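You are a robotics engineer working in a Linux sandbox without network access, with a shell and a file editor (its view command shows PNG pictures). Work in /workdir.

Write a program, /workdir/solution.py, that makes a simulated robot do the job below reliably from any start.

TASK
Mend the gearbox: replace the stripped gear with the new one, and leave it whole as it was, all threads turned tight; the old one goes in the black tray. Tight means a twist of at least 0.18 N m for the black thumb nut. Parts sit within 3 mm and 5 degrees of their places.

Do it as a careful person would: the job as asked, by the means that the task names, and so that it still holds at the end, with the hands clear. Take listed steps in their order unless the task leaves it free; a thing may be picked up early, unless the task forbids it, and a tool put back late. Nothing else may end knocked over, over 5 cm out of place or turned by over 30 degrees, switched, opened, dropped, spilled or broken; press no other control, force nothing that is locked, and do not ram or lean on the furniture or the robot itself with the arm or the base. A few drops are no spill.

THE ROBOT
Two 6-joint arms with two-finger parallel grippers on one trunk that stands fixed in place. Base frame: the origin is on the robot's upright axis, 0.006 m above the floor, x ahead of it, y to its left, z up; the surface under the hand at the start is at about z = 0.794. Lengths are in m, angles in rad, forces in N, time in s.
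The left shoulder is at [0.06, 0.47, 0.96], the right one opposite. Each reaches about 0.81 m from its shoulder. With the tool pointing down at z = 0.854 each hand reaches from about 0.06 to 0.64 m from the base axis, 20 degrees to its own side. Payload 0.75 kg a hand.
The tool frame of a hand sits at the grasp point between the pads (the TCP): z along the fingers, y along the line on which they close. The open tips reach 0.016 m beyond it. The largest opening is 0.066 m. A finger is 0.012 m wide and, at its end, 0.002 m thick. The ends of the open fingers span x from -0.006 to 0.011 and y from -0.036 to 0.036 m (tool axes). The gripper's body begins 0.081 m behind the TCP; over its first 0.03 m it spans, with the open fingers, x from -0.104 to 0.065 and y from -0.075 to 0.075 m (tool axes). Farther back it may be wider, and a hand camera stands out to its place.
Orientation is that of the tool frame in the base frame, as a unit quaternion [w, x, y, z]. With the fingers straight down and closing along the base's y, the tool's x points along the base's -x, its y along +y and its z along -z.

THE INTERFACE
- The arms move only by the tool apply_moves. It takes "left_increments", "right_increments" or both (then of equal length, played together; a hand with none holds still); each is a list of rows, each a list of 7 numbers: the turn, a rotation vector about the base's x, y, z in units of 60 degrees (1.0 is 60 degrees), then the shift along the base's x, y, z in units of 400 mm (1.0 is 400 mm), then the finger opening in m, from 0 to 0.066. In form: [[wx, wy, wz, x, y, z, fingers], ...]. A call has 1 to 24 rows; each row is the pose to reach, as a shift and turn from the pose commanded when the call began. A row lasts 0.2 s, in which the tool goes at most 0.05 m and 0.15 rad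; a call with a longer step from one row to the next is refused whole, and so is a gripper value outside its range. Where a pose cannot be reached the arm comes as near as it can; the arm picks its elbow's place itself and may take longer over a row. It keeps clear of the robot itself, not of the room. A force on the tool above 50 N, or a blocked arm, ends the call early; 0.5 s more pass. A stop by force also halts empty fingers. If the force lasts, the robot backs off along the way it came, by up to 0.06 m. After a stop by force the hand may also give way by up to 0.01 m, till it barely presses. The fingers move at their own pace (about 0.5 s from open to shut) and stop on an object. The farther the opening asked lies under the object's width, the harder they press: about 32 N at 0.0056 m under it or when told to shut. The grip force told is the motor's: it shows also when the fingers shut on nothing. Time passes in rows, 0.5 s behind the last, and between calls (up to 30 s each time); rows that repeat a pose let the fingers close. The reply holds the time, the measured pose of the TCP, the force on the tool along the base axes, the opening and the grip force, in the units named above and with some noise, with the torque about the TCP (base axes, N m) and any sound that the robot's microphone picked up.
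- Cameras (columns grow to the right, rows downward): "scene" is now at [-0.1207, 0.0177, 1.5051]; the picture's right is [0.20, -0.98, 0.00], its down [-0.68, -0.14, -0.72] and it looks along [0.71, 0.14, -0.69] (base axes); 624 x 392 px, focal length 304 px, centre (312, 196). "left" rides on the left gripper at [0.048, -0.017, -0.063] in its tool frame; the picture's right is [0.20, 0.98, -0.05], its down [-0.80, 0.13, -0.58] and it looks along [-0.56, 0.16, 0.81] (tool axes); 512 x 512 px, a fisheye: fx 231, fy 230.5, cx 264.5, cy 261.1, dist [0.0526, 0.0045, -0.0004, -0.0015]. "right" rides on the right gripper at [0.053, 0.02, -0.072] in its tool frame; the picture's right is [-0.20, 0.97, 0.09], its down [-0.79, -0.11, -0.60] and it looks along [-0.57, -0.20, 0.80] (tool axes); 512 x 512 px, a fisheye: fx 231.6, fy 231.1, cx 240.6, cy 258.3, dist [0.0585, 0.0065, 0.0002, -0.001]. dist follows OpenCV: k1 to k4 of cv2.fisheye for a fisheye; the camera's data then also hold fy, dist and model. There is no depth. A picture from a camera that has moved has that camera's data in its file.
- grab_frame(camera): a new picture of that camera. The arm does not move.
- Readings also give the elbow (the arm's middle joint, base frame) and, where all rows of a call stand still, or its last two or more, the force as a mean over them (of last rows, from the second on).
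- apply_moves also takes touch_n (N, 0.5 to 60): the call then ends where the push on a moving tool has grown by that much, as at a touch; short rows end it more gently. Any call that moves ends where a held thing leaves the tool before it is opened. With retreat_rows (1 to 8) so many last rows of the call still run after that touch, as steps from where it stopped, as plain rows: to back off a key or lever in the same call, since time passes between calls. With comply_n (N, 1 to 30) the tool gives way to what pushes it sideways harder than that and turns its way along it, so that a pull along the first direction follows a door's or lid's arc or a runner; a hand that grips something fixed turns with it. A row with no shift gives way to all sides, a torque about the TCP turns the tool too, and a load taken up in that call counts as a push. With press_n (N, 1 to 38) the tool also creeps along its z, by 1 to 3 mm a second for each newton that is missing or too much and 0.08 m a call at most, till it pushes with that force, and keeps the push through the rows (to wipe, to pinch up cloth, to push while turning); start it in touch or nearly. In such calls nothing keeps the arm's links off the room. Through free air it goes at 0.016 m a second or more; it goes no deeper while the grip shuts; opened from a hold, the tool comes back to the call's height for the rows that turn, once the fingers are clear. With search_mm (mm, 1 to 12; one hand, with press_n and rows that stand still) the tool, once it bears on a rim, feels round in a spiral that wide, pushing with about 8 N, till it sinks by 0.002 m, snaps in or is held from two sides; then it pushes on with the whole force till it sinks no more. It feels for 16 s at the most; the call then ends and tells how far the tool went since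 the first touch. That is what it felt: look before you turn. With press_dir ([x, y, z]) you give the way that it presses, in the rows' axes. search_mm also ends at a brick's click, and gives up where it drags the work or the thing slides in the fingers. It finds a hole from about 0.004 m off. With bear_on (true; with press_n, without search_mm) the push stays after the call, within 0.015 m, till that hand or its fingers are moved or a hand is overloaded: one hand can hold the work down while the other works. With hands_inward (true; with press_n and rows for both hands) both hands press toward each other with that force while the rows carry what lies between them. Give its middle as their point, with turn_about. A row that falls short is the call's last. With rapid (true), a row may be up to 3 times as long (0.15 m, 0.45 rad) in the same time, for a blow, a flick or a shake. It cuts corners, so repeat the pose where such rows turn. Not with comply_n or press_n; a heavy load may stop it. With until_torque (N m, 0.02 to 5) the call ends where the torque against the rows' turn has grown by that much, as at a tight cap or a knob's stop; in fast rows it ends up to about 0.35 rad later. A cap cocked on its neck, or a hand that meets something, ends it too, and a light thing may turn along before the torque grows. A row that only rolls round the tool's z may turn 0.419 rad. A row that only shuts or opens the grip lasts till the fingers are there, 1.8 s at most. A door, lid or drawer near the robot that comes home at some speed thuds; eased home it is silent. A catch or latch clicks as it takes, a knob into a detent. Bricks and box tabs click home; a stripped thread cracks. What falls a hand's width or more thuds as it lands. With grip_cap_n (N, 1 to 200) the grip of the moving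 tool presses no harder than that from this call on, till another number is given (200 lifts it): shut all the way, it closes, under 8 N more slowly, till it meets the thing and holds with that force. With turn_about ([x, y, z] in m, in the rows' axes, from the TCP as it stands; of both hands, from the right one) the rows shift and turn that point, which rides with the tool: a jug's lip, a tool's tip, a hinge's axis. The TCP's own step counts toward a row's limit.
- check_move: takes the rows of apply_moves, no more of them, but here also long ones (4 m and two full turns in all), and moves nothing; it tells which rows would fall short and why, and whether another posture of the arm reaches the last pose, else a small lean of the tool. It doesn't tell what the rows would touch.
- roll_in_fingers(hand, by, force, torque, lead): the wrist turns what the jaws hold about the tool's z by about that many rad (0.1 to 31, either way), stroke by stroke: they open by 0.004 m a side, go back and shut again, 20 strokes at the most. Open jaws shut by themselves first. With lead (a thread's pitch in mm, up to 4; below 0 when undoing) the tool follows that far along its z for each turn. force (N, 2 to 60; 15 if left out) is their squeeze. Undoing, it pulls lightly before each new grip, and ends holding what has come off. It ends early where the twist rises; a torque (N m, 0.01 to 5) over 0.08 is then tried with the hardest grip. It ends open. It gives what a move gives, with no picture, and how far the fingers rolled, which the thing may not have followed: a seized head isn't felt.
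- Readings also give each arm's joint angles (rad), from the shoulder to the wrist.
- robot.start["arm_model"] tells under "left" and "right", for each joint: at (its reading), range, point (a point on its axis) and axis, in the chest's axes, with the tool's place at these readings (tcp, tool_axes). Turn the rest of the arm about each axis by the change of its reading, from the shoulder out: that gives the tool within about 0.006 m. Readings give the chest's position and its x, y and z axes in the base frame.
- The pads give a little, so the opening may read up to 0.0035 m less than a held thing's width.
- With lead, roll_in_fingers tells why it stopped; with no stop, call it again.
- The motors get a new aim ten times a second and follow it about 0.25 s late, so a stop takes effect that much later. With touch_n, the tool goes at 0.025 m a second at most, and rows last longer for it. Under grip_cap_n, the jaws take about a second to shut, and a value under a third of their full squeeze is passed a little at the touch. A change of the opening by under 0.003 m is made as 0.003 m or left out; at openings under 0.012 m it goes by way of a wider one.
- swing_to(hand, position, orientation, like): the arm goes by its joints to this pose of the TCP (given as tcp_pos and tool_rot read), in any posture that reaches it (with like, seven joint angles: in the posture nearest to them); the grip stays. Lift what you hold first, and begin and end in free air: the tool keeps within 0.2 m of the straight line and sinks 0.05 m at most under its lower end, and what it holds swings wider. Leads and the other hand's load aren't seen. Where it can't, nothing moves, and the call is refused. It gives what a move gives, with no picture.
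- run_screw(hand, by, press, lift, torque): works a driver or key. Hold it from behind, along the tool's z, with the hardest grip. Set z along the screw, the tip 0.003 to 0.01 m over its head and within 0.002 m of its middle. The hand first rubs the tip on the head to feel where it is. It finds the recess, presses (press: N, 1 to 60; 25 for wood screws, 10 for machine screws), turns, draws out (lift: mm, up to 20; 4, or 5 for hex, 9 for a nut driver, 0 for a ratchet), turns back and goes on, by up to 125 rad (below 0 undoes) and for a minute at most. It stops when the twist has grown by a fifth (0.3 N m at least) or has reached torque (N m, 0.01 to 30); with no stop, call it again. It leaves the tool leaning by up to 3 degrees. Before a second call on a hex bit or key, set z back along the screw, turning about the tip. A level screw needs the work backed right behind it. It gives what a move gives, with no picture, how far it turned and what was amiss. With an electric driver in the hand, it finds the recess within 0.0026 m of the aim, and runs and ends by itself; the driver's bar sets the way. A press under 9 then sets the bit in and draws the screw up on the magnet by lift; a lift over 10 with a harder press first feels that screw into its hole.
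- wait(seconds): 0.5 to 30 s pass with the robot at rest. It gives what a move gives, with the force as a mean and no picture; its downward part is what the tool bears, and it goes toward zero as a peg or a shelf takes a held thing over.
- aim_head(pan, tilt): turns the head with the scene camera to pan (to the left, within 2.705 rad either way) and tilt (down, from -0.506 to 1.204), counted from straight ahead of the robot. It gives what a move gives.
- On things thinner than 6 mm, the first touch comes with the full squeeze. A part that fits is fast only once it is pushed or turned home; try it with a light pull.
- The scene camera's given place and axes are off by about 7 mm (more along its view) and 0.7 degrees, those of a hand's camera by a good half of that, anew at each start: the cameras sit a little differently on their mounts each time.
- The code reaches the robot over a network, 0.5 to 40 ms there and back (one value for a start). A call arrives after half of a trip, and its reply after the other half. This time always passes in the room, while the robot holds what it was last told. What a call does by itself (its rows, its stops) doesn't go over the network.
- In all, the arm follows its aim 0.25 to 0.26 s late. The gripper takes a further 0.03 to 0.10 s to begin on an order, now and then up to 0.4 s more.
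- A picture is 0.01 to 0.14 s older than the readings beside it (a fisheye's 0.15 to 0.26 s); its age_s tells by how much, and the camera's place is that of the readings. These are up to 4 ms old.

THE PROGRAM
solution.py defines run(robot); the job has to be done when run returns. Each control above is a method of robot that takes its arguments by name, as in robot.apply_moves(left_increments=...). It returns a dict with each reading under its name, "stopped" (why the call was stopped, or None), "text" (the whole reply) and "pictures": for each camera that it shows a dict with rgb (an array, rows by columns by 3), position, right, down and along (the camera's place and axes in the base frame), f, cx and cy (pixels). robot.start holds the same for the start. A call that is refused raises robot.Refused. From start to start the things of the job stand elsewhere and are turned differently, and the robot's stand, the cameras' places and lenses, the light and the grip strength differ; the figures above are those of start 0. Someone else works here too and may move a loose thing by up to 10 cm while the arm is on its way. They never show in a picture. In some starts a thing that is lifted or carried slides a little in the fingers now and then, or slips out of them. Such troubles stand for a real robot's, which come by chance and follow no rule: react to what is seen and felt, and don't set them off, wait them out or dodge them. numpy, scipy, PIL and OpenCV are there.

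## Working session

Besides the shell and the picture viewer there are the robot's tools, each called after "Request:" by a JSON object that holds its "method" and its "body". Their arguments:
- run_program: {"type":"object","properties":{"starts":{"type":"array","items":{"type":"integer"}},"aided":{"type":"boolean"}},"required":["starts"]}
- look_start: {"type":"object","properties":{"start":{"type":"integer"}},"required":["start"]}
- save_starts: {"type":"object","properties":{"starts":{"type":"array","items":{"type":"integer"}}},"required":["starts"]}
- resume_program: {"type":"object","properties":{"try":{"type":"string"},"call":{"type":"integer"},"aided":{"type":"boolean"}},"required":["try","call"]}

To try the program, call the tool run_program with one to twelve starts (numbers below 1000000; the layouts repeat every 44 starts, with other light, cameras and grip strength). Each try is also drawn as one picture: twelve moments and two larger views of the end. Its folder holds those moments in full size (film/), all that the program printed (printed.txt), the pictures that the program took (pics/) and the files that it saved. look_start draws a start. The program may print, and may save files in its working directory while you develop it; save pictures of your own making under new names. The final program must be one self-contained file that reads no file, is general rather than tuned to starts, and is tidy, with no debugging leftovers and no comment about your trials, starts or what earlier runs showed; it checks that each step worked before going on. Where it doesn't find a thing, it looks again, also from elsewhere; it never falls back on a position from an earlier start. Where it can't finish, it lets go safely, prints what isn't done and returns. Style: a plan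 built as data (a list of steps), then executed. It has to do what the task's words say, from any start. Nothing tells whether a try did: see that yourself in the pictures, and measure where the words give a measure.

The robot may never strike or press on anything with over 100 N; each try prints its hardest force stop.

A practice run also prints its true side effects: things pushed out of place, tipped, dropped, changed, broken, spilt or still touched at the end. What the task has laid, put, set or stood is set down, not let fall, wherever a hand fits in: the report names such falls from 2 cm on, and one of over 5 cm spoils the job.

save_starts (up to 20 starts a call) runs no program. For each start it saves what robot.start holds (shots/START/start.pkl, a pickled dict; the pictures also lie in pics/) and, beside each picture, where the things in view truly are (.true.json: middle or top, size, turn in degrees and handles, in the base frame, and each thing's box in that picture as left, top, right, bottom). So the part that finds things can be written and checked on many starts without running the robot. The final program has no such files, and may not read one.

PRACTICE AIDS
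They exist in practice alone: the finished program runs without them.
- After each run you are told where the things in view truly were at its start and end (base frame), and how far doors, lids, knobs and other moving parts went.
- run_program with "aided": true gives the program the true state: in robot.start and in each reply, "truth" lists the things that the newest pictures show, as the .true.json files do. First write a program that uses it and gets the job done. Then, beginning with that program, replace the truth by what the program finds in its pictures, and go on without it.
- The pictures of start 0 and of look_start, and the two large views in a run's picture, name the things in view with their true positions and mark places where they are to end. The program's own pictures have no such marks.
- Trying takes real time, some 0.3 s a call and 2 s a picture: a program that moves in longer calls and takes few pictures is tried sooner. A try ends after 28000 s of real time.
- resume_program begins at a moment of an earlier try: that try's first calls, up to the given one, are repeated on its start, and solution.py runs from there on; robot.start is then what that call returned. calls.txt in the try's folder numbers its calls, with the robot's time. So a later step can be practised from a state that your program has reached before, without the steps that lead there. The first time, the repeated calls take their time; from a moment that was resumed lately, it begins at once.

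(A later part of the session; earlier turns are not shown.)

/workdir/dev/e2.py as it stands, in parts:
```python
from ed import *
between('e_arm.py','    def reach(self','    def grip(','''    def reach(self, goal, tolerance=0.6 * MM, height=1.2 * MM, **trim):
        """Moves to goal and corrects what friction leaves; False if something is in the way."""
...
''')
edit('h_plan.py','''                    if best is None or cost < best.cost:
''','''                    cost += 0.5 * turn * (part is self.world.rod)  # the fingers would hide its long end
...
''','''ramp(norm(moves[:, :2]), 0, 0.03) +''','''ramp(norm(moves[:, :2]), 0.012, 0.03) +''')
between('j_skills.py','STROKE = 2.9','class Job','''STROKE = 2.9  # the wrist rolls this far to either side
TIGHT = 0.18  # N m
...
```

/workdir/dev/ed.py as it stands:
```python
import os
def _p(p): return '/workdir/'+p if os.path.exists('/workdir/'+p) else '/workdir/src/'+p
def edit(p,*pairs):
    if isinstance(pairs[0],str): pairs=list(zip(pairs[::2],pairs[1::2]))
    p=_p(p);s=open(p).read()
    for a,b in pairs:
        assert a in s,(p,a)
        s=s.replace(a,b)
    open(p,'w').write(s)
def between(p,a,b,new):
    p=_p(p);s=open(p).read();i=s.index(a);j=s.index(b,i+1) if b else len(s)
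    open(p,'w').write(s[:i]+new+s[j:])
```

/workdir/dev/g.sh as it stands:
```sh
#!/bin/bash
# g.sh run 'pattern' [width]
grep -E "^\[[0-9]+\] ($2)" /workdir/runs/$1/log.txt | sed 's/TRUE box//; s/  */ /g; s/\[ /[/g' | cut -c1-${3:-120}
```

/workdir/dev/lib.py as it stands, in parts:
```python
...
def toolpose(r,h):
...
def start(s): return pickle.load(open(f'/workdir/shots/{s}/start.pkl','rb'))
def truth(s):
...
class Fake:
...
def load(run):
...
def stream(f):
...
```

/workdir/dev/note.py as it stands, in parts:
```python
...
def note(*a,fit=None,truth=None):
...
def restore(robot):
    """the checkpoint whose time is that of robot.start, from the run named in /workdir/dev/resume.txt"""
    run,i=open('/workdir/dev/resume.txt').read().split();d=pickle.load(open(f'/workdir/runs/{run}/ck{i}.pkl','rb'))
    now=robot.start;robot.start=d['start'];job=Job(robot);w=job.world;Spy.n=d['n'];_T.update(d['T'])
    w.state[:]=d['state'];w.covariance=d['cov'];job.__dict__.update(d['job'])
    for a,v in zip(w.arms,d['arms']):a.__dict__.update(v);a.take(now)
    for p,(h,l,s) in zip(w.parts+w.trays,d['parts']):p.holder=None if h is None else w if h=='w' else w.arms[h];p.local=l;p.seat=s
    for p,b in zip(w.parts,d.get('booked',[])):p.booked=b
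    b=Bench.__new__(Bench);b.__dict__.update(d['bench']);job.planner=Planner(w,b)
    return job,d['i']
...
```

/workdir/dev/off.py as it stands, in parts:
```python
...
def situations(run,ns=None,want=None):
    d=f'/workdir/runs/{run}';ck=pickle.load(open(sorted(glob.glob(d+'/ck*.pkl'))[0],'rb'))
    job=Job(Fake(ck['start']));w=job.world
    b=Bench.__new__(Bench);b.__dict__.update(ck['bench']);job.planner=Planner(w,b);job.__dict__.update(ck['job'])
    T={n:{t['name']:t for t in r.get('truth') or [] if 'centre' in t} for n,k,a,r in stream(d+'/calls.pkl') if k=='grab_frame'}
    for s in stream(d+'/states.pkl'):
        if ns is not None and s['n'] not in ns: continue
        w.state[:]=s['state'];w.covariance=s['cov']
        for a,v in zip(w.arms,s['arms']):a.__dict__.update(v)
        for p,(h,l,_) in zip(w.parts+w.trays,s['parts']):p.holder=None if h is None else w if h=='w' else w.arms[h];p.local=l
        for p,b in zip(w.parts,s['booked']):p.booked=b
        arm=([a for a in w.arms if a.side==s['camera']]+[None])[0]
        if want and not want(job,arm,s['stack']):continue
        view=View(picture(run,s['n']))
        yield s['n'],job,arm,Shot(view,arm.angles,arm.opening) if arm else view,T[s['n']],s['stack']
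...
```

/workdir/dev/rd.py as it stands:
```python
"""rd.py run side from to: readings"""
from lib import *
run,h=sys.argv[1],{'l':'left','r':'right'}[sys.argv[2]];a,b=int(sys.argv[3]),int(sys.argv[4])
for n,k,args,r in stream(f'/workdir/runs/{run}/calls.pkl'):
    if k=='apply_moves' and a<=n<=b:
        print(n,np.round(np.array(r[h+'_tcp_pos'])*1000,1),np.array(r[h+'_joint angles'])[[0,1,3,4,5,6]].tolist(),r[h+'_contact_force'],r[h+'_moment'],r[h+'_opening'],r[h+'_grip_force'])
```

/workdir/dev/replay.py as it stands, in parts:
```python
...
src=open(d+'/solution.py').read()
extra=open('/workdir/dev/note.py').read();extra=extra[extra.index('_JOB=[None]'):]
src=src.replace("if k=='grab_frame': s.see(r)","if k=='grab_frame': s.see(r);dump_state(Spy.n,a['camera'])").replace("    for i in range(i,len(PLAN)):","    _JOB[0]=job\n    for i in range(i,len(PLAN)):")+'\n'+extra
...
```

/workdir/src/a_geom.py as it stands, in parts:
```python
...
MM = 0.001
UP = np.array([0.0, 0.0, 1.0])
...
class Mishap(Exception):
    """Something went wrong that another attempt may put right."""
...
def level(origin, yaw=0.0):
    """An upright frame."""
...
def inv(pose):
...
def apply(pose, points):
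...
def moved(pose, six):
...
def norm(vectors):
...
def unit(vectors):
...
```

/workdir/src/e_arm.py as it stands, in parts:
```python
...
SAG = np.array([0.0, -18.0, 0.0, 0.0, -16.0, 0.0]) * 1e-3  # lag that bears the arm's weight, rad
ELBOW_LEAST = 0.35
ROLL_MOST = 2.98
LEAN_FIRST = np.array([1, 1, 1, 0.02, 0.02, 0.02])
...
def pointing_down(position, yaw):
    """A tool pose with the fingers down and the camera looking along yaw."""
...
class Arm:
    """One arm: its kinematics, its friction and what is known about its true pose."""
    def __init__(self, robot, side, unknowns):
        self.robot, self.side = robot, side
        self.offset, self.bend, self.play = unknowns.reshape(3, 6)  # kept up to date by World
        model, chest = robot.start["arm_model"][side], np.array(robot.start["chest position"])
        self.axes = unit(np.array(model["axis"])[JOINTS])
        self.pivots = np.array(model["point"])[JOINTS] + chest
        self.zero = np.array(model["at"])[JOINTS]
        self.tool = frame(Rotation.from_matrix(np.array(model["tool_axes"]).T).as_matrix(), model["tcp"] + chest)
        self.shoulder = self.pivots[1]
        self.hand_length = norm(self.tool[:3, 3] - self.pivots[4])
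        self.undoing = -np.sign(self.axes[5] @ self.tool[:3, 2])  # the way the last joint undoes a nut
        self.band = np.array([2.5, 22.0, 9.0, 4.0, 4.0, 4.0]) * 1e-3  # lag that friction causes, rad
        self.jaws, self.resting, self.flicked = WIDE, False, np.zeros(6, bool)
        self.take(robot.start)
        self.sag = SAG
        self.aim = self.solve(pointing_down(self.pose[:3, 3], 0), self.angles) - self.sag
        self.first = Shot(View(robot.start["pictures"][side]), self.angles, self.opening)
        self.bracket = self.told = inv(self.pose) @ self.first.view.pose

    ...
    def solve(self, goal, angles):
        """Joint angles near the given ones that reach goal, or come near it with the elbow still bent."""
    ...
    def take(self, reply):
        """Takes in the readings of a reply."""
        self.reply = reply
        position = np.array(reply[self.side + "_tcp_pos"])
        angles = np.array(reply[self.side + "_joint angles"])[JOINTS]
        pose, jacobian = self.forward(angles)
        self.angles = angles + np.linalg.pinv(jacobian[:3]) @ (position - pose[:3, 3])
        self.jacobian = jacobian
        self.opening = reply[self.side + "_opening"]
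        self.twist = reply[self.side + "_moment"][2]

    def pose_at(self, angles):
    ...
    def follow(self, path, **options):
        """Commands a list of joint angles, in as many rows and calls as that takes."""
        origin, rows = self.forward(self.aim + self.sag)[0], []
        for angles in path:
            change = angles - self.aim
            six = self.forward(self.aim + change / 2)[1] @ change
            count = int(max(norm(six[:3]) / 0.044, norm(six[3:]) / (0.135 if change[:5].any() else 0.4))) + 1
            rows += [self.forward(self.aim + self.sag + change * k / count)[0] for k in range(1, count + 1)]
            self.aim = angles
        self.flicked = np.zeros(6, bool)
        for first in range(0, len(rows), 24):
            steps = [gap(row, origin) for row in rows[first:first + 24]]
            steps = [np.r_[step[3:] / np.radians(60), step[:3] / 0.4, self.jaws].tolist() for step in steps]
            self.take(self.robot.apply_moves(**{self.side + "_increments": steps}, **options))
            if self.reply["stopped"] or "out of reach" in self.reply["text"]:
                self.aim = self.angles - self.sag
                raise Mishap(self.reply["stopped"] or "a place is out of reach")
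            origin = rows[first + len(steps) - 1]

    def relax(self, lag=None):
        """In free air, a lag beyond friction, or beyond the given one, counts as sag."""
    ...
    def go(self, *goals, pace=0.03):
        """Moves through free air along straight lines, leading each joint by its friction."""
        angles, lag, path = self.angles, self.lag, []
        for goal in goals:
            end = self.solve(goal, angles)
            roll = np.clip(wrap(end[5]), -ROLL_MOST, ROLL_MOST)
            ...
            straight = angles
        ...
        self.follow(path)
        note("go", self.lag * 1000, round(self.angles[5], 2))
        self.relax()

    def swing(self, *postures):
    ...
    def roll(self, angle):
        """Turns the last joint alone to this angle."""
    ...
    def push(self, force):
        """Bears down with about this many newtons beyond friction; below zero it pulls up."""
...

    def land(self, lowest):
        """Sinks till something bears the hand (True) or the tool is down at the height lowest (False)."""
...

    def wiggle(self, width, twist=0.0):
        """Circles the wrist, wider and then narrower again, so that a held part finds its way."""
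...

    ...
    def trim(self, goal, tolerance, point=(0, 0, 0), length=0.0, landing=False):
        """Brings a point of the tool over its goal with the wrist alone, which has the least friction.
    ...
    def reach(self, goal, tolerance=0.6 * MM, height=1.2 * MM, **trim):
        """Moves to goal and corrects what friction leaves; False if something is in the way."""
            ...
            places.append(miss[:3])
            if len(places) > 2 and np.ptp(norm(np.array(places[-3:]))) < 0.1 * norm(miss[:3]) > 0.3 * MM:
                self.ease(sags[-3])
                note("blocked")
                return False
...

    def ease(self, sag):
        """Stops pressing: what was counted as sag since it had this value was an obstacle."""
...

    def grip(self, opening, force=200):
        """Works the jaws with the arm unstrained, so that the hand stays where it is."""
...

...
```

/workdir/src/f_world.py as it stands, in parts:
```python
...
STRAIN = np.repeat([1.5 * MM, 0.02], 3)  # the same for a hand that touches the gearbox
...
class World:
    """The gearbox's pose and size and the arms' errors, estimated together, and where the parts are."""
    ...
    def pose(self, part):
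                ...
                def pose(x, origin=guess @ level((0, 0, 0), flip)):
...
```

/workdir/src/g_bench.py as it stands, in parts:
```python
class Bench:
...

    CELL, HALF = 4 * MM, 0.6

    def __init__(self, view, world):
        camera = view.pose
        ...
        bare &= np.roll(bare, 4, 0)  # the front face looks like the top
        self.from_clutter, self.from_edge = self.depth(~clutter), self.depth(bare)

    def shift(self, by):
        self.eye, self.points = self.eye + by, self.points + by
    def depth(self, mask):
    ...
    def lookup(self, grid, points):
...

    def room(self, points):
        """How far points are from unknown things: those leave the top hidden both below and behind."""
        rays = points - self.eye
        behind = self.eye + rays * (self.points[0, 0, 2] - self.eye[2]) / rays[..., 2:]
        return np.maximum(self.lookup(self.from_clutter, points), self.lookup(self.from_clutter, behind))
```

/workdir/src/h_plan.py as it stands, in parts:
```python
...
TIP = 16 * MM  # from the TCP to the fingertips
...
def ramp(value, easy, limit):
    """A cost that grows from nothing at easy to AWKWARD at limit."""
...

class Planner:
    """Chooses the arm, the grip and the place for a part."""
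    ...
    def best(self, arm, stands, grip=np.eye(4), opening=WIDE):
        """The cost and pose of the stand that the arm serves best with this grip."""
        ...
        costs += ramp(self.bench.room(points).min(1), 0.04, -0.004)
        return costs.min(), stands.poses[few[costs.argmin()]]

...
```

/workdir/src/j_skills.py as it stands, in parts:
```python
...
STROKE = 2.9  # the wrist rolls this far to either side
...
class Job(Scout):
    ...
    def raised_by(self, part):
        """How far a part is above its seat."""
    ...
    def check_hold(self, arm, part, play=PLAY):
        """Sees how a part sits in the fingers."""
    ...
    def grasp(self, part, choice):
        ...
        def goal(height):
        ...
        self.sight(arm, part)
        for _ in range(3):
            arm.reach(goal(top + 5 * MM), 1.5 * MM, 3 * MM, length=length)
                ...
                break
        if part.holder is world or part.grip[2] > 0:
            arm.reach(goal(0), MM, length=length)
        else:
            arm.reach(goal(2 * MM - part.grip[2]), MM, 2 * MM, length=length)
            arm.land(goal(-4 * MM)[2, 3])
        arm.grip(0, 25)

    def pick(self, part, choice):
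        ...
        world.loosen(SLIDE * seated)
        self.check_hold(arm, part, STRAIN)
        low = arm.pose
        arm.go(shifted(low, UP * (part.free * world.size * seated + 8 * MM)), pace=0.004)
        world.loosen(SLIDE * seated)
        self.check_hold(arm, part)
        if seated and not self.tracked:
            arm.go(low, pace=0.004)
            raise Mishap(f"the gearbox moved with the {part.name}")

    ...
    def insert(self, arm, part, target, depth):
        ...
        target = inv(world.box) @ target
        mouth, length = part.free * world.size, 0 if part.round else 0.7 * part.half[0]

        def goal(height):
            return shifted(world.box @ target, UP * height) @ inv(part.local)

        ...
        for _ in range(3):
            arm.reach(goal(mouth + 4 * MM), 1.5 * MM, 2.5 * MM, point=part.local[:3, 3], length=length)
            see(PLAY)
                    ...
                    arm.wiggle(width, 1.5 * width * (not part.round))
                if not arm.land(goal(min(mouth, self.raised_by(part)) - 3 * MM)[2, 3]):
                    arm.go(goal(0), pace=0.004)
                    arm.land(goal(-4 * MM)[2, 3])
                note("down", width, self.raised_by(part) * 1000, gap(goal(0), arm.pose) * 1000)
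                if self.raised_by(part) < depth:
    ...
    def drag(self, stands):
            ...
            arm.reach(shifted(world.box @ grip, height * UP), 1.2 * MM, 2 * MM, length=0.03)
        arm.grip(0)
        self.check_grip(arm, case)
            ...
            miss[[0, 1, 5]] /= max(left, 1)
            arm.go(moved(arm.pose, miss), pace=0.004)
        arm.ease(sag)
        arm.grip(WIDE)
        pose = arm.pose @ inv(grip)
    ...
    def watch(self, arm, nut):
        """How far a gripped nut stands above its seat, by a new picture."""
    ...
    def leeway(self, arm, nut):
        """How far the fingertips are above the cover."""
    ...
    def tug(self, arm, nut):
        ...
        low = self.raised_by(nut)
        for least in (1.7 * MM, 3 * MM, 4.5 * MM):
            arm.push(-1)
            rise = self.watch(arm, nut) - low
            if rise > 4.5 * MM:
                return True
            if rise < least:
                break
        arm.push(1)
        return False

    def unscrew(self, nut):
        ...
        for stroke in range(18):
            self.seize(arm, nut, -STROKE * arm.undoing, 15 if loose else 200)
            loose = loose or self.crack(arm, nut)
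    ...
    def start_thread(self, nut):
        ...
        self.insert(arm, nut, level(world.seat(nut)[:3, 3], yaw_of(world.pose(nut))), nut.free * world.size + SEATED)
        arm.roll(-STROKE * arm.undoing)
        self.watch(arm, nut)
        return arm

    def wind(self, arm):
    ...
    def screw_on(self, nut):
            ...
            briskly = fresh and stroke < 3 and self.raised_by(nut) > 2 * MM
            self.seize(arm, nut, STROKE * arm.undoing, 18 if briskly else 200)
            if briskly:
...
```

```bash
cd /workdir/dev && export OMP_NUM_THREADS=1 && cat > tq.py <<'EOF'
"""tq.py run side a b: commanded joint change, lag change and joint torques"""
from lib import *
run,h=sys.argv[1],{'l':'left','r':'right'}[sys.argv[2]];a,b=int(sys.argv[3]),int(sys.argv[4])
d='/workdir/runs/'+run;ck=pickle.load(open(sorted(glob.glob(d+'/ck*.pkl'))[0],'rb'));w=World(Fake(ck['start']));arm=w.arms[h=='right']
cmd=pointing_down(arm.pose[:3,3],0)
np.set_printoptions(precision=1)
for n,k,args,r in stream(d+'/calls.pkl'):
    if h+'_increments' in args:
        x=np.array(args[h+'_increments'][-1]);cmd=moved(cmd,np.r_[x[3:6]*.4,x[:3]*np.radians(60)])
    if k!='grab_frame' and a<=n<=b:
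        arm.take(r);q=arm.solve(cmd,arm.angles);tau=-arm.jacobian.T@np.r_[r[h+'_contact_force'],r[h+'_moment']]
        print(n,k[:4],len(args.get(h+'_increments',[])),r['t'],'z',round(arm.pose[2,3]*1e3,1),'cmd-q',((q-arm.angles)*1e3)[[1,2,4]],'tau',tau[[1,2,4]],'Fz',r[h+'_contact_force'][2])
EOF
python3 tq.py 023_start135 l 927 948; python3 tq.py 023_start140 r 459 472
```

```text
927 appl 4 1096.0 z 928.2 cmd-q [-21.8  -5.5 -14.8] tau [-1.3 -1.   0.1] Fz -3.9
928 appl 19 1100.4 z 920.7 cmd-q [ 10.5 -16.    1.1] tau [-0.  -0.3 -0.3] Fz 0.3
929 appl 1 1101.1 z 910.9 cmd-q [ 13.8 -11.2  -0.3] tau [0.7 0.6 0.1] Fz 1.7
930 appl 8 1103.3 z 907.0 cmd-q [ -6.3  10.2 -30.5] tau [-0.8 -2.  -1.3] Fz -1.0
931 wait 0 1104.4 z 907.0 cmd-q [ -6.3  10.2 -30.5] tau [-0.2 -1.3 -1.1] Fz 0.3
933 appl 1 1105.4 z 893.0 cmd-q [  4.5  13.4 -32.8] tau [2.9 1.9 0.1] Fz 5.7
934 appl 1 1106.1 z 891.6 cmd-q [-37.9  17.7 -37.6] tau [1.1 2.3 1.2] Fz 1.6
935 appl 1 1106.8 z 891.6 cmd-q [-47.4  15.5 -34.8] tau [-0.7  1.8  1.7] Fz -2.2
936 appl 2 1107.8 z 892.7 cmd-q [ -9.4   7.9 -29.8] tau [-1.3 -2.4 -1.3] Fz -1.8
937 wait 0 1108.8 z 892.8 cmd-q [ -9.6   8.7 -30.8] tau [-1.4 -2.3 -1.2] Fz -2.2
939 appl 2 1110.0 z 891.2 cmd-q [ 23.1  10.6 -33.1] tau [ 5.2  0.8 -1.9] Fz 11.4
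940 appl 2 1110.9 z 891.1 cmd-q [ 27.   10.9 -32.7] tau [ 7.2  3.3 -0.8] Fz 14.9
941 appl 2 1111.8 z 886.7 cmd-q [ 32.5  11.4 -27.4] tau [ 7.9  4.  -0.5] Fz 16.0
942 appl 1 1112.6 z 886.4 cmd-q [  7.    8.  -22.7] tau [ 1.4  0.1 -0.5] Fz 2.9
943 appl 2 1113.5 z 886.2 cmd-q [ 23.3  14.5 -29.5] tau [ 6.1  2.2 -1. ] Fz 12.4
944 appl 2 1114.4 z 880.8 cmd-q [ 30.   15.8 -28. ] tau [ 7.2  2.9 -1. ] Fz 14.8
945 wait 0 1115.5 z 879.9 cmd-q [ 28.3  15.7 -27.7] tau [ 7.5  3.6 -0.6] Fz 15.1
947 wait 0 1116.7 z 879.9 cmd-q [ 28.3  15.7 -27.7] tau [ 7.7  3.7 -0.7] Fz 15.5
948 appl 2 1117.6 z 880.9 cmd-q [ -2.6   1.9 -22.2] tau [-1.  -2.4 -1.5] Fz -0.9
459 wait 0 591.2 z 868.5 cmd-q [-24.8 -10.7 -11.3] tau [-1.5 -1.   0. ] Fz -3.5
461 appl 4 592.8 z 869.3 cmd-q [-3.1 -7.7 -8.9] tau [-0.5 -1.  -0.4] Fz -0.8
462 appl 4 594.1 z 869.3 cmd-q [-3.  -7.8 -4. ] tau [-0.1  0.1  0.2] Fz -0.6
463 appl 4 595.4 z 870.0 cmd-q [ -2.7  -5.5 -11.5] tau [-0.7 -0.9 -0.3] Fz -1.3
464 appl 2 596.3 z 862.2 cmd-q [10.3 -6.1 -9.8] tau [ 0.7 -0.4 -0.6] Fz 2.2
465 appl 4 597.7 z 849.7 cmd-q [ 15.4   9.3 -23.5] tau [7.2 4.3 0. ] Fz 15.8
466 appl 2 598.6 z 849.7 cmd-q [ 28.1   6.7 -19.8] tau [ 8.1  4.6 -0.1] Fz 17.8
467 appl 2 599.5 z 849.7 cmd-q [ 40.1   5.5 -17.5] tau [10.8  6.3 -0.1] Fz 23.9
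468 appl 2 600.5 z 849.7 cmd-q [ 27.    4.9 -17. ] tau [8.7 5.7 0.4] Fz 18.6
469 wait 0 601.5 z 849.7 cmd-q [ 27.    4.9 -17. ] tau [8.3 5.5 0.4] Fz 17.6
471 appl 2 602.6 z 849.8 cmd-q [ -2.8   0.5 -19.5] tau [ 3.1  1.4 -0.2] Fz 7.0
472 appl 4 604.2 z 849.9 cmd-q [ -2.5   0.1 -20.8] tau [ 0.5 -0.4 -0.4] Fz 1.5
```

```bash
cd /workdir/dev && export OMP_NUM_THREADS=1 && cat > holds2.py <<'EOF'
"""holds2.py name runs: z of the part in the tool over each carry"""
import sys,re,glob
for d in sorted(sum([glob.glob('/workdir/runs/'+r) for r in sys.argv[2:]],[])):
    name='';o='';
    for l in open(d+'/log.txt'):
        x=l.split();n=x[0][1:-1]
        if x[1]=='part':name=x[2]
        if x[1] in('choice','relay') and x[2]==sys.argv[1]:o+=f' | {n}:'
        if x[1]=='hold' and name==sys.argv[1]:
            v=[float(a) for a in re.findall(r'-?\d+\.?\d*(?:e[-+]\d+)?',l)[1:8]];o+=f' {v[3]:.1f}({v[4]:.0f},{v[5]:.0f})'
        if x[1]=='MISHAP' and name==sys.argv[1]:o+=f' !{n} '+' '.join(x[-3:])
    print(d.split('start')[1],o)
EOF
python3 holds2.py cover '02[23]*'; python3 tq.py 023_start138 l 657 671;  python3 rd.py 023_start138 l 662 671 | awk '{print $1,$(NF-1),$NF}'
```

```text
0  | 318: 11.0(-1,-0) 11.1(3,-1) | 716: 17.0(-2,-5) 17.0(-2,-5) 17.0(-2,-4) 17.0(-4,-3) 16.9(-4,1)
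22  | 271: 13.9(2,104) 13.9(1,105) | 597: 17.6(-2,98) 17.6(-5,97) 17.6(-0,98) 17.5(-5,100) !630 where it was | 651: 17.5(-1,106) 17.5(-4,105) 17.5(-5,107) 17.4(-4,108) !676 where it was | 699: 17.7(-0,112) 17.7(-2,111) 17.7(-4,112) 17.6(-5,114) !725 where it was | 749: 17.6(-0,101) 17.6(-2,100) 17.6(-3,101) 17.5(-4,103) !779 where it was | 801: 17.6(1,110) 17.6(-0,109) 17.7(3,108) 17.6(-6,103) !828 where it was | 851: 17.6(0,94) 17.6(-2,93) 17.7(2,94) 17.6(-3,95) !881 where it was
35  | 297: 11.7(3,-2) 11.8(2,1) | 1038: 16.6(0,5) 16.6(-2,-3) 16.7(-3,-5) 16.6(-10,-3) 16.5(-10,-1)
4  | 289: 13.0(158,-8) 13.0(158,-4)
6  | 371: 11.6(6,102) 11.7(9,101) !389 with the cover | 398: 13.0(-153,1) 12.9(-154,2)
7  | 261: 14.5(476,-0) 14.5(-479,-4) !278 with the cover | 287: 13.1(316,-13) 13.2(318,-15) | 634: 17.5(-316,-2) 17.5(-313,-0) 17.5(-314,-3) 20.2(-316,2) 20.1(-321,2)
133  | 376: 14.5(-312,-2) 14.5(315,2) | 737: 18.5(-316,-0) 18.4(-316,6) !757 the measured one | 768: 19.2(-306,13) 19.1(-306,21) 18.9(-309,27) 18.9(-310,28) 18.8(-320,32)
134  | 295: 14.1(2,-6) 14.2(-2,2)
135  | 303: 13.8(0,108) 13.8(-1,107) | 646: 17.5(-3,93) 17.5(-6,93) 17.4(-8,94) 17.4(-8,95) 17.1(-15,100)
136  | 266: 13.5(0,1) 13.5(3,0) | 560: 16.2(3,-6) 16.2(1,-6) !585 the measured one !630 the measured one !639 the measured one !642 the measured one !645 the measured one !648 the measured one
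137  | 284: 13.4(2,404) 13.5(8,404) | 667: | 667: 19.3(-4,403) 19.2(-4,400) 19.2(-5,400) 19.2(-6,400) 19.1(-8,412)
138  | 253: 14.4(14,101) 14.4(14,102) | 647: 17.6(26,100) 17.6(26,98) !670 the measured one | 681: 16.8(-2,-30) 16.8(-3,-30) 16.9(-3,-27) 17.0(-1,-28) 16.9(1,-11)
140  | 229: 11.1(2,3) 11.1(0,-5) | 539: 17.6(6,8) 17.6(8,9) 17.6(6,13) 17.5(16,18) 17.5(17,17)
154  | 283: 11.8(-1,5) 11.7(-3,5) | 700: 16.0(3,1) 16.0(-0,0) 16.1(-3,0) 16.1(-1,0) 16.0(-6,-0)
658 appl 1 799.0 z 824.2 cmd-q [-44.5   9.7 -17.9] tau [1.  2.9 2.1] Fz -0.6
659 appl 4 800.3 z 823.8 cmd-q [-22.    2.4  -1.4] tau [1.9 1.3 0.5] Fz 2.5
660 appl 4 801.6 z 823.8 cmd-q [-21.9   2.3  -1.9] tau [2.3 2.4 1.3] Fz 2.4
661 appl 2 802.6 z 823.9 cmd-q [  4.9   5.7 -11.7] tau [ 2.1  0.1 -0.8] Fz 4.6
662 appl 2 803.5 z 823.7 cmd-q [ 20.4   7.9 -11.8] tau [ 6.9  2.6 -0.6] Fz 13.0
663 appl 2 804.4 z 823.7 cmd-q [  6.3   8.  -11.7] tau [ 5.7  2.2 -0.4] Fz 10.6
664 appl 4 805.8 z 824.3 cmd-q [-23.5   3.1  -3.1] tau [3.2 2.6 1. ] Fz 4.4
665 wait 0 806.8 z 824.3 cmd-q [-23.5   3.1  -3.1] tau [2.9 2.3 0.8] Fz 4.1
667 appl 2 808.0 z 830.0 cmd-q [-52.4  -2.5 -10.4] tau [-2.2 -1.2  0.1] Fz -4.2
668 wait 0 809.1 z 830.2 cmd-q [-52.1  -2.4 -10.5] tau [-1.9 -0.9  0.2] Fz -3.7
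670 appl 5 811.7 z 923.3 cmd-q [-49.1  -3.3  -1.2] tau [-0.8 -1.1 -0.6] Fz -1.4
671 wait 0 812.7 z 923.3 cmd-q [-49.1  -3.2  -3.1] tau [0.7 1.1 0.7] Fz 1.3
662 0.0654 0.1
663 0.0654 0.1
664 0.0618 23.0
667 0.0618 22.8
670 0.013 0.1
```

```bash
cd /workdir/dev && export OMP_NUM_THREADS=1 && grep -h "REPLY" ../runs/023_start136/log.txt | cut -c1-330 | sed -n '1,3p'; python3 - <<'EOF'
from lib import *
print(start(0)['arm_model']['left']['range'])
C={n:(k,a,r) for n,k,a,r in stream('/workdir/runs/023_start136/calls.pkl')}
for n in (629,630,639):
    k,a,r=C[n];h=[x for x in a if 'incr' in x][0].split('_')[0] if k=='apply_moves' else 'left';print(n,k,h,r[h+'_tcp_pos'],r[h+'_joint angles'],r[h+'_elbow'],toolpose(r,h)[:3,2])
for n,t in truth(4).items():
    if t['foot_top_z'][1]>.87:print(n,t['centre'],t.get('size'),t['foot_top_z'])
EOF
```

```text
[585] REPLY apply_moves stopped in row 11 (left hand): the held thing left the tool; the commanded pose is now the measured one []
[612] REPLY apply_moves None ['the left forearm leant on something, up to 11 N']
[613] REPLY apply_moves None ['the left forearm leant on something, up to 16 N']
[[-3.05433, 3.05433], [-1.81514, 1.22173], [0.0, 0.0], [0.03491, 3.10669], [-3.05433, 3.05433], [-1.8326, 2.19911], [-3.05433, 3.05433]]
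629 apply_moves left [0.775, 0.1649, 1.0308] [0.405, 1.094, 0.0, 0.3, -0.01, 0.518, -0.813] [0.3301, 0.354, 1.045] [ 0.87 -0.37 -0.33]
630 apply_moves left [0.7735, 0.1685, 1.0219] [0.403, 1.038, 0.0, 0.431, -0.024, 0.454, -0.798] [0.3259, 0.3568, 1.0612] [ 0.87 -0.36 -0.35]
639 apply_moves left [0.7511, 0.1588, 0.9873] [0.433, 1.04, 0.0, 0.431, -0.056, 0.648, -0.775] [0.3221, 0.349, 1.0609] [ 0.79 -0.33 -0.52]
gearbox leaflet [0.333, 0.532, 0.928] [0.42, 0.193, 0.265] [0.795, 1.061]Traceback (most recent call last):
  File "<stdin>", line 7, in <module>
KeyError: 'foot_top_z'
```

```bash
cd /workdir/dev && export OMP_NUM_THREADS=1 && grep "REPLY" ../runs/02[23]_start*/log.txt | grep -v start136 | sed 's/..\/runs\///; s/\/log.txt//' | cut -c1-150 | head -30; python3 - <<'EOF'
from lib import *
w=World(Fake(start(0)));a=w.arms[0];print(a.pivots.round(3).tolist(),norm(np.diff(a.pivots,axis=0)).round(3).tolist())
L=np.array([truth(s)['gearbox leaflet']['centre']+[truth(s)['gearbox leaflet']['yaw']]+truth(s)['gearbox leaflet']['size'] for s in range(44)]);print(L.min(0).tolist(),L.max(0).tolist())
# least distance of arm points to the leaflet's bounding wedge
for d in sorted(glob.glob('/workdir/runs/02[23]_*')):
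    t=truth(int(d.split('start')[1])%44)['gearbox leaflet'];P=inv(level((*t['centre'][:2],t['foot_top_z'][0]),np.radians(t['yaw'])));best=(9,)
    for n,k,ar,r in stream(d+'/calls.pkl'):
        if 'left_increments' in ar:
            T=toolpose(r,'left');e=np.array(r['left_elbow']);wr=T[:3,3]-.28*T[:3,2]
            pts=np.vstack([np.linspace(a.shoulder,e,8),np.linspace(e,wr,8),np.linspace(wr,T[:3,3],8)]);q=apply(P,pts)
            D=norm(np.maximum(np.c_[abs(q[:,0])-.21,abs(q[:,1])-.02-.08*(1-q[:,2]/.265).clip(0),q[:,2]-.265],0))
            if D.min()<best[0]:best=(round(D.min(),3),n,int(D.argmin()),pts[D.argmin()].round(2).tolist(),T[:3,3].round(2).tolist())
    print(d[-8:],*best)
EOF
```

```text
023_start133:[327] REPLY apply_moves stopped in row 8 (right hand): the held thing left the tool; the commanded pose is now the measured one []
023_start133:[502] REPLY apply_moves None ['the left forearm leant on something, up to 25 N']
023_start133:[503] REPLY apply_moves None ['the left forearm leant on something, up to 29 N']
023_start133:[504] REPLY apply_moves None ['the left forearm leant on something, up to 29 N']
023_start133:[505] REPLY apply_moves None ['the left forearm leant on something, up to 34 N', 'hardest press of base, trunk or arm so far: 34 N']
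023_start133:[506] REPLY apply_moves None ['the left forearm leant on something, up to 34 N', 'hardest press of base, trunk or arm so far: 34 N']
023_start133:[507] REPLY apply_moves None ['the left forearm leant on something, up to 35 N', 'hardest press of base, trunk or arm so far: 35 N']
023_start133:[508] REPLY apply_moves None ['the left forearm leant on something, up to 35 N', 'hardest press of base, trunk or arm so far: 35 N']
023_start133:[509] REPLY apply_moves None ['the left forearm leant on something, up to 35 N', 'hardest press of base, trunk or arm so far: 35 N']
023_start133:[510] REPLY apply_moves None ['the left forearm leant on something, up to 35 N', 'hardest press of base, trunk or arm so far: 35 N']
023_start133:[511] REPLY apply_moves None ['the left forearm leant on something, up to 32 N', 'hardest press of base, trunk or arm so far: 35 N']
023_start133:[512] REPLY apply_moves None ['the left forearm leant on something, up to 30 N', 'hardest press of base, trunk or arm so far: 35 N']
023_start133:[513] REPLY apply_moves None ['the left forearm leant on something, up to 30 N', 'hardest press of base, trunk or arm so far: 35 N']
023_start133:[514] REPLY wait None ['the left forearm leant on something, up to 11 N', 'hardest press of base, trunk or arm so far: 35 N']
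023_start133:[516] REPLY wait None ['the left forearm leant on something, up to 11 N', 'hardest press of base, trunk or arm so far: 35 N']
023_start133:[517] REPLY apply_moves None ['the left forearm leant on something, up to 11 N', 'hardest press of base, trunk or arm so far: 35 N']
023_start133:[518] REPLY wait None ['hardest press of base, trunk or arm so far: 35 N']
023_start133:[519] REPLY apply_moves None ['hardest press of base, trunk or arm so far: 35 N']
023_start133:[520] REPLY apply_moves None ['hardest press of base, trunk or arm so far: 35 N']
023_start133:[521] REPLY wait None ['hardest press of base, trunk or arm so far: 35 N']
023_start133:[523] REPLY apply_moves None ['hardest press of base, trunk or arm so far: 35 N']
023_start133:[524] REPLY wait None ['hardest press of base, trunk or arm so far: 35 N']
023_start133:[526] REPLY apply_moves None ['hardest press of base, trunk or arm so far: 35 N']
023_start133:[527] REPLY apply_moves None ['hardest press of base, trunk or arm so far: 35 N']
023_start133:[528] REPLY wait None ['hardest press of base, trunk or arm so far: 35 N']
023_start133:[530] REPLY apply_moves None ['the left forearm leant on something, up to 6 N', 'hardest press of base, trunk or arm so far: 35 N']
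023_start133:[531] REPLY apply_moves None ['the left forearm leant on something, up to 7 N', 'hardest press of base, trunk or arm so far: 35 N']
023_start133:[532] REPLY apply_moves None ['hardest press of base, trunk or arm so far: 35 N']
023_start133:[533] REPLY apply_moves None ['the left forearm leant on something, up to 4 N', 'hardest press of base, trunk or arm so far: 35 N']
023_start133:[534] REPLY apply_moves None ['hardest press of base, trunk or arm so far: 35 N']
[[0.06, 0.47, 0.912], [0.06, 0.47, 0.96], [0.123, 0.395, 1.25], [0.251, 0.242, 1.257], [0.315, 0.165, 1.261], [0.314, 0.166, 1.156]] [0.048, 0.306, 0.2, 0.1, 0.105]Traceback (most recent call last):
  File "<stdin>", line 3, in <module>
KeyError: 'gearbox leaflet'
```

```bash
cd /workdir/dev && export OMP_NUM_THREADS=1 && grep "REPLY" ../runs/02[23]_start*/log.txt | grep -v 'start13[36]' | grep -v "None \['hardest" | sed 's/..\/runs\///; s/\/log.txt//' | cut -c1-120 | head -12; cat > leaf.py <<'EOF'
from lib import *
w=World(Fake(start(0)));a=w.arms[0]
L=[truth(s).get('gearbox leaflet') for s in range(44)];print([s for s in range(44) if not L[s]])
A=np.array([t['centre']+[t['yaw']]+t['size'] for t in L if t]);print(A.min(0).tolist(),A.max(0).tolist())
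for d in sorted(sum([glob.glob('/workdir/runs/'+r) for r in sys.argv[1:]],[])):
    t=L[int(d.split('start')[1])%44]
    if not t:continue
    P=inv(level((*t['centre'][:2],t['foot_top_z'][0]),np.radians(t['yaw'])));best=(9,)
    for n,k,ar,r in stream(d+'/calls.pkl'):
        if 'left_increments' in ar:
            T=toolpose(r,'left');e=np.array(r['left_elbow']);wr=T[:3,3]-.28*T[:3,2]
            pts=np.vstack([np.linspace(a.shoulder,e,8),np.linspace(e,wr,8),np.linspace(wr,T[:3,3],8)]);q=apply(P,pts)
            D=norm(np.maximum(np.c_[abs(q[:,0])-.21,abs(q[:,1])-.02-.08*(1-q[:,2]/.265).clip(0),q[:,2]-.265],0))
            if D.min()<best[0]:best=(round(D.min(),3),n,int(D.argmin()),pts[D.argmin()].round(2).tolist(),T[:3,3].round(2).tolist())
    print(d[-8:],*best)
EOF
python3 leaf.py '02[23]_*'
```

```text
023_start138:[670] REPLY apply_moves stopped in row 5 (left hand): the held thing left the tool; the commanded pose is n
023_start138:[1142] REPLY apply_moves stopped in row 2 (left hand): the held thing left the tool; the commanded pose is 
023_start138:[1143] REPLY wait None ['heard: thud, thud']
[0, 7, 11, 21, 22, 25, 26, 28, 30, 32, 34, 37, 40, 41, 43]
[0.333, 0.423, 0.923, -100.0, 0.42, 0.193, 0.265] [0.521, 0.7, 0.943, -82.0, 0.42, 0.193, 0.265]
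_start35 0.092 836 10 [0.31, 0.23, 1.1] [0.45, 0.07, 0.81]
2_start4 0.076 55 23 [0.43, 0.26, 0.93] [0.43, 0.26, 0.93]
2_start6 0.093 57 23 [0.43, 0.35, 0.98] [0.43, 0.35, 0.98]
start133 0.044 545 10 [0.35, 0.29, 1.11] [0.61, 0.2, 0.83]
start134 0.09 477 9 [0.33, 0.39, 1.15] [0.65, 0.29, 0.93]
start135 0.083 425 19 [0.5, 0.33, 1.0] [0.5, 0.32, 0.84]
start136 0.0 612 7 [0.32, 0.34, 1.05] [0.75, 0.14, 1.0]
start137 0.048 380 13 [0.51, 0.36, 1.11] [0.61, 0.31, 0.83]
start138 0.084 316 12 [0.41, 0.4, 1.14] [0.52, 0.35, 0.82]
start140 0.093 380 23 [0.38, 0.14, 0.84] [0.38, 0.14, 0.84]
```

```bash
cd /workdir/dev && export OMP_NUM_THREADS=1 && python3 - <<'EOF'
from lib import *
w=World(Fake(start(0)));a=w.arms[0];print(a.hand_length,a.tool[:3,3].round(3).tolist(),a.pivots.round(3).tolist(),a.zero.tolist(),a.axes.round(2).tolist())
EOF
./g.sh 023_start137 'booked|choice|relay' | head -24; cat ../dev/ed.py >/dev/null; git -C /workdir status 2>/dev/null | head -1
```

```text
0.19980850832734823 [0.314, 0.166, 1.061] [[0.06, 0.47, 0.912], [0.06, 0.47, 0.96], [0.123, 0.395, 1.25], [0.251, 0.242, 1.257], [0.315, 0.165, 1.261], [0.314, 0.166, 1.156]] [0.87511, 0.1295, 1.40482, 0.00035, 1.61705, 0.87441] [[0.0, 0.0, -1.0], [0.77, 0.64, 0.0], [0.77, 0.64, 0.0], [-0.64, 0.77, -0.04], [0.77, 0.64, -0.0], [0.01, -0.01, 1.0]]
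[69] booked cover left 11.9 [409.3 -62.5 801.4]
[69] booked first nut left 4.1 [546.8 212.5 801.4]
[69] booked second nut left 4.7 [409.3 312.5 801.4]
[69] booked rod left 4.1 [521.8 112.5 801.4]
[69] booked green gear left 4.9 [596.8 300. 801.4]
[176] booked cover left 11.8 [408.6 -60.7 800.3]
[176] booked second nut left 4.0 [408.6 314.3 800.3]
[176] booked rod left 4.2 [521.1 114.3 800.3]
[176] booked green gear left 5.0 [596.1 314.3 800.3]
[284] choice cover left 11.49 [0. -0.4 0. ] [406.7 -60.4 800. ]
[317] choice rod left 4.42 [0. 0.1 0. ] [519.9 113.7 800.1]
[352] choice green gear left 5.57 [0. -0.1 0. ] [607.3 314.6 800.2]
[389] choice stripped gear left 23.33 [0. -0.5 0. ] [545.3 -15.4 805.6]
[389] relay stripped gear left 19.15 [0. -0.3 0. ] [469.8 1.7 800.1]
[423] choice stripped gear right 5.96 [0. -0.5 0. ] [553.7 -26.8 805.6]
[461] choice new gear left 0.6 [0. 0. 0.] [450.1 167.9 821.6]
[513] choice green gear left 2.37 [0. -0.1 0. ] [440.5 139.8 829. ]
[554] choice rod left 4.75 [0. 0. 0.] [412.5 107.5 836.4]
[667] choice cover left 10.89 [0. -0.4 0. ] [439.9 160.7 847.9]
[667] relay cover right 0.19 [0. 0. 3.1] [407.4 -59.3 798.6]
[716] choice first nut left 2.44 [0. 0. 0.] [441.7 230.3 853.3]
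[906] choice second nut left 2.98 [0. 0. 0.] [438.4 94.2 853.2]
```

```bash
cd /workdir/dev && export OMP_NUM_THREADS=1 && sed -i 's/-\.28\*T/-a.hand_length*T/; s/T\[:3,3\].round(2).tolist())/T[:3,3].round(2).tolist(),round(norm(e-wr),3))/' leaf.py && python3 leaf.py '02[23]_*' | tail -10; python3 - <<'EOF'
from lib import *
for r in ('023_start137','022_start0'):
    w=World(Fake(pickle.load(open(f'/workdir/runs/{r}/ck1.pkl','rb'))['start']));print(r,[round(a.hand_length,4) for a in w.arms])
EOF
```

```text
_start35 0.08 1098 11 [0.33, 0.23, 1.09] [0.45, 0.13, 0.81] 0.299
2_start4 0.076 55 23 [0.43, 0.26, 0.93] [0.43, 0.26, 0.93] 0.301
2_start6 0.093 57 23 [0.43, 0.35, 0.98] [0.43, 0.35, 0.98] 0.3
start133 0.023 545 10 [0.35, 0.29, 1.08] [0.61, 0.2, 0.83] 0.3
start134 0.073 477 11 [0.42, 0.36, 1.13] [0.65, 0.29, 0.93] 0.3
start135 0.059 425 13 [0.43, 0.35, 1.08] [0.5, 0.32, 0.84] 0.301
start136 0.0 612 7 [0.32, 0.34, 1.05] [0.75, 0.14, 1.0] 0.3
start137 0.023 384 12 [0.47, 0.36, 1.06] [0.61, 0.31, 0.83] 0.3
start138 0.058 315 12 [0.41, 0.39, 1.09] [0.52, 0.35, 0.82] 0.3
start140 0.086 381 12 [0.31, 0.17, 1.08] [0.38, 0.14, 0.84] 0.3
023_start137 [np.float64(0.1998), np.float64(0.1997)]
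022_start0 [np.float64(0.1998), np.float64(0.1997)]
```

```bash
cd /workdir/dev && export OMP_NUM_THREADS=1 && python3 - <<'EOF'
from ed import *
edit('g_bench.py','''        self.from_clutter, self.from_edge = self.depth(~clutter), self.depth(bare)
''','''        self.from_clutter, self.from_edge = self.depth(~clutter), self.depth(bare)
        self.from_bulk = self.depth(self.from_clutter > -self.BULKY) - self.BULKY
''','''    CELL, HALF = 4 * MM, 0.6
''','''    CELL, HALF = 4 * MM, 0.6
    BULKY, TALL = 0.06, 0.27  # the half width from which a thing may be tall, and how tall
''','''    def room(self, points):
        """How far points are from unknown things: those leave the top hidden both below and behind."""
        rays = points - self.eye
''','''    def room(self, points, high=False):
        """How far points are from unknown things: those leave the top hidden both below and behind."""
        rays, grid = points - self.eye, self.from_bulk if high else self.from_clutter
''','''        return np.maximum(self.lookup(self.from_clutter, points), self.lookup(self.from_clutter, behind))''',
'''        above = points[..., 2] - self.points[0, 0, 2] - self.TALL
        return np.max([self.lookup(grid, points), self.lookup(grid, behind), above], 0)''')
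edit('h_plan.py','''class Planner:''','''def forearm_points(arm, wrists):
    """Points along the forearm, for places of the wrist counted from the shoulder."""
    rise = unit(UP - unit(wrists) * unit(wrists)[:, 2:])
    elbows = wrists / 2 + rise * np.sqrt(np.maximum(arm.link_length ** 2 - norm(wrists / 2) ** 2, 0))[:, None]
    return arm.shoulder + np.linspace(elbows, wrists, 4, axis=1)


class Planner:''','''        return costs.min(), stands''','''        costs += ramp(self.bench.room(forearm_points(arm, wrists[few]), high=True).min(1), 0.06, 0.015)
        return costs.min(), stands''')
edit('e_arm.py','''        self.hand_length = norm(self.tool[:3, 3] - self.pivots[4])
''','''        self.link_length = norm(self.pivots[2] - self.shoulder)  # of the upper arm and of the forearm
        self.hand_length = norm(self.tool[:3, 3] - self.pivots[4])
''')
edit('dev/off.py',"b.__dict__.update(ck['bench']);","b.__dict__.update(ck['bench']);b.from_bulk=b.depth(b.from_clutter>-b.BULKY)-b.BULKY;")
edit('dev/note.py',"b.__dict__.update(d['bench']);","b.__dict__.update(d['bench']);b.from_bulk=b.depth(b.from_clutter>-b.BULKY)-b.BULKY;")
EOF
cat > leaf2.py <<'EOF'
from off import *
for d in sorted(glob.glob('/workdir/runs/02[23]_*')):
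    run=d.split('/')[-1];t=truth(int(d.split('start')[1])%44).get('gearbox leaflet');job=next(situations(run))[1];R=[];RR=[]
    for n,k,ar,r in stream(d+'/calls.pkl'):
        for a in job.world.arms:
          if a.side+'_increments' in ar and n%2:
            T=toolpose(r,a.side);pts=forearm_points(a,(T[:3,3]-a.hand_length*T[:3,2]-a.shoulder)[None]);room=job.planner.bench.room(pts,True).min()
            if a.side=='right':RR.append(room)
            elif t:
                q=apply(inv(level((*t['centre'][:2],t['foot_top_z'][0]),np.radians(t['yaw']))),pts[0])
                R.append((norm(np.maximum(np.c_[abs(q[:,0])-.21,abs(q[:,1])-.02-.08*(1-q[:,2]/.265).clip(0),q[:,2]-.265],0)).min(),room))
            else:R.append((9,room))
    R=np.array(R)*1e3;print(run,'closest',R[R[:,0].argmin()].round(),'least room',R[R[:,1].argmin()].round(),'right',round(min(RR)*1e3))
EOF
python3 leaf2.py
```

```text
022_start0 closest [9000.  168.] least room [9000.   17.] right 152
022_start22 closest [9000.  161.] least room [9000.   23.] right 162
022_start35 closest [81. 49.] least room [114.  41.] right 167
022_start4 closest [95. 92.] least room [131.  40.] right 167
022_start6 closest [110.  17.] least room [175.  14.] right 88
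022_start7 closest [9000.  157.] least room [9000.    5.] right 128
023_start133 closest [23. 58.] least room [32. 55.] right 157
023_start134 closest [76. 80.] least room [178.  16.] right 161
023_start135 closest [58. 48.] least room [97. 18.] right 128
023_start136 closest [13.  6.] least room [16.  5.] right 83
023_start137 closest [26. 36.] least room [122.  16.] right 163
023_start138 closest [67. 70.] least room [121.  26.] right 28
023_start140 closest [94. 40.] least room [144.  17.] right 158
023_start154 closest [9000.  160.] least room [9000.    9.] right 159
```

```bash
cd /workdir/dev && export OMP_NUM_THREADS=1 && python3 - <<'EOF'
from ed import *
edit('h_plan.py','np.linspace(elbows, wrists, 4, axis=1)','np.linspace(elbows, wrists, 6, axis=1)[:, 2:]','Points along the forearm, for','Points along the outer forearm, for')
EOF
python3 leaf2.py
```

```text
022_start0 closest [9000.  226.] least room [9000.   29.] right 224
022_start22 closest [9000.  220.] least room [9000.   37.] right 219
022_start35 closest [79. 70.] least room [152.  35.] right 226
022_start4 closest [ 92. 151.] least room [131.  31.] right 225
022_start6 closest [110.  20.] least room [111.  16.] right 181
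022_start7 closest [9000.  216.] least room [9000.  -12.] right 217
023_start133 closest [ 23. 150.] least room [95. 40.] right 214
023_start134 closest [ 74. 145.] least room [177.  30.] right 219
023_start135 closest [63. 45.] least room [137.  16.] right 211
023_start136 closest [46. 31.] least room [112.  27.] right 83
023_start137 closest [23. 35.] least room [103.  -4.] right 222
023_start138 closest [60. 48.] least room [115.  15.] right 128
023_start140 closest [87. 31.] least room [145.  19.] right 215
023_start154 closest [9000.  219.] least room [9000.   34.] right 218
```

```bash
cd /workdir/dev && export OMP_NUM_THREADS=1 && python3 - <<'EOF'
from ed import *
edit('h_plan.py','[:, 2:]\n\n\nclass','[:, 1:]\n\n\nclass','Points along the outer forearm, for','Points along the forearm, for',
'costs += ramp(self.bench.room(forearm_points(arm, wrists[few]), high=True).min(1), 0.06, 0.015)',
'costs += ramp(self.bench.room(forearm_points(arm, wrists[few]), high=True).min(1).clip(0.038), 0.08, 0.03)')
edit('e_arm.py',
'''ELBOW_LEAST = 0.35
''','''PRESSING = 2.8  # N m at the shoulder: more than friction gives, so the hand bears on something
SQUEEZE = 60  # a limit above the grip's full force, under which the jaws shut slowly
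ELBOW_LEAST = 0.35
''',
'''        self.twist = reply[self.side + "_moment"][2]
''','''        wrench = np.r_[reply[self.side + "_contact_force"], reply[self.side + "_moment"]]
        self.twist, self.strain = wrench[5], wrench @ jacobian[:, 1] * np.sign(jacobian[2, 1])
''',
'''                self.aim = self.angles - self.sag
                raise''','''                self.aim = self.angles - self.sag
                raise''',
'''        note("go", self.lag * 1000, round(self.angles[5], 2))
        self.relax()
''','''        note("go", self.lag * 1000, round(self.angles[5], 2), self.strain)
        if self.strain < PRESSING:
            self.relax()
''',
'''            if len(places) > 2 and np.ptp(norm(np.array(places[-3:]))) < 0.1 * norm(miss[:3]) > 0.3 * MM:
                self.ease(sags[-3])
''','''            stuck = len(places) > 2 and np.ptp(norm(np.array(places[-3:]))) < 0.1 * norm(miss[:3]) > 0.3 * MM
            if stuck or self.strain > 1.5 * PRESSING and miss[2] < -height:
                self.ease(sags[-3 if stuck else -1])
''')
between('e_arm.py','    def land(self','    def wiggle','''    def land(self, lowest, firmness=1.0):
        """Sinks till something bears the hand (True) or the tool is down at the height lowest (False)."""
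        force = 1.2
        while self.pose[2, 3] > lowest:
            height = self.pose[2, 3]
            self.push(force)
            note("land", (self.pose[2, 3] - height) * 1000, self.lag * 1000, self.strain)
            still = height - self.pose[2, 3] < 0.8 * MM
            if self.strain > PRESSING * (firmness + 0.4 * (not still)) or force > 6:
                return True
            force = force + 0.9 if still else 1.2
        return False

''')
between('e_arm.py','    def grip(self','        for _ in range(3)','''    def grip(self, opening, force=SQUEEZE, pressing=False):
        """Works the jaws; unless it is to keep pressing, with the arm unstrained, so that the hand stays put."""
        if opening and not self.jaws:
            self.follow([self.angles] * 2)
        self.jaws = opening
        self.follow([self.aim if pressing else self.angles] * 4, grip_cap_n=force)
''')
edit('j_skills.py',
'''        if part.holder is world or part.grip[2] > 0:
            arm.reach(goal(0), MM, length=length)
        else:
            arm.reach(goal(2 * MM - part.grip[2]), MM, 2 * MM, length=length)
            arm.land(goal(-4 * MM)[2, 3])
        arm.grip(0, 25)
''','''        thin = part.holder is None and part.grip[2] < 0
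        if thin:
            arm.trim(goal(top), 0.7 * MM, length=length, landing=True)
            arm.land(goal(-4 * MM)[2, 3])
        else:
            arm.reach(goal(0), MM, length=length)
        arm.grip(0, pressing=thin)
''',
'''        self.check_hold(arm, part, STRAIN)
        low = arm.pose
''','''        self.check_hold(arm, part, STRAIN)
        tips = [[(x, side * arm.opening / 2, TIP) for x in (-MM, 8.7 * MM)] for side in (1, -1)]
        bite = part.height * world.size - apply(inv(part.local), tips)[..., 2].min(1).max()
        note("bite", part.name, bite * 1000)
        if bite < 3.3 * MM:
            raise Mishap(f"the fingers have too little of the {part.name}")
        low = arm.pose
''',
'''            arm.reach(goal(mouth + 4 * MM), 1.5''','''            arm.reach(goal(mouth + 5 * MM), 1.5''',
'''                if not arm.land(goal(min(mouth, self.raised_by(part)) - 3 * MM)[2, 3]):
                    arm.go(goal(0), pace=0.004)
                    arm.land(goal(-4 * MM)[2, 3])
''','''                if not arm.land(goal(min(mouth, self.raised_by(part)) - 3 * MM)[2, 3], firmness):
                    if self.raised_by(part) > 8 * MM:
                        arm.go(goal(4 * MM), pace=0.004)
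                    arm.land(goal(-4 * MM)[2, 3], firmness)
''',
'''0 if part.round else 0.7 * part.half[0]

''','''0 if part.round else 0.7 * part.half[0]
        firmness = 1.0 if part in (world.rod, *world.nuts) else 1.5

''',
'''            arm.go(moved(arm.pose, miss), pace=0.004)
''','''            arm.go(moved(arm.pose, miss), pace=0.004)
            arm.relax()
''',
'''        for least in (1.7 * MM, 3 * MM, 4.5 * MM):
            arm.push(-1)
            rise = self.watch(arm, nut) - low
            if rise > 4.5 * MM:
                return True
            if rise < least:
                break
        arm.push(1)
        return False
''','''        for least in (1 * MM, 2 * MM, 3 * MM):
            arm.push(-1.5)
            height = self.watch(arm, nut)
            if height > min(low + 4 * MM, nut.free * self.world.size + 2.5 * MM):
                return True
            if height < low + least:
                break
        arm.push(1)
        return False
''',
'15 if loose else 200','15 if loose else SQUEEZE','18 if briskly else 200','18 if briskly else SQUEEZE','arm.grip(0, 25)','arm.grip(0)',
'''        arm.roll(-STROKE * arm.undoing)
        self.watch(arm, nut)
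        return arm
''','''        if self.leeway(arm, nut) > 3 * MM:
            arm.push(0.5)
            arm.roll(-STROKE * arm.undoing)
        self.watch(arm, nut)
        return arm
''')
EOF
python3 show.py 023_start140 491 497 500 023_start137 560 z=260 raw && echo ok
```

```text
ok
```

```bash
cd /workdir && grep -c "SQUEEZE" src/e_arm.py src/j_skills.py && grep -n "bite" src/j_skills.py | head -3
```

```text
src/e_arm.py:2
src/j_skills.py:2
83:        bite = part.height * world.size - apply(inv(part.local), tips)[..., 2].min(1).max()
84:        note("bite", part.name, bite * 1000)
85:        if bite < 3.3 * MM:
```

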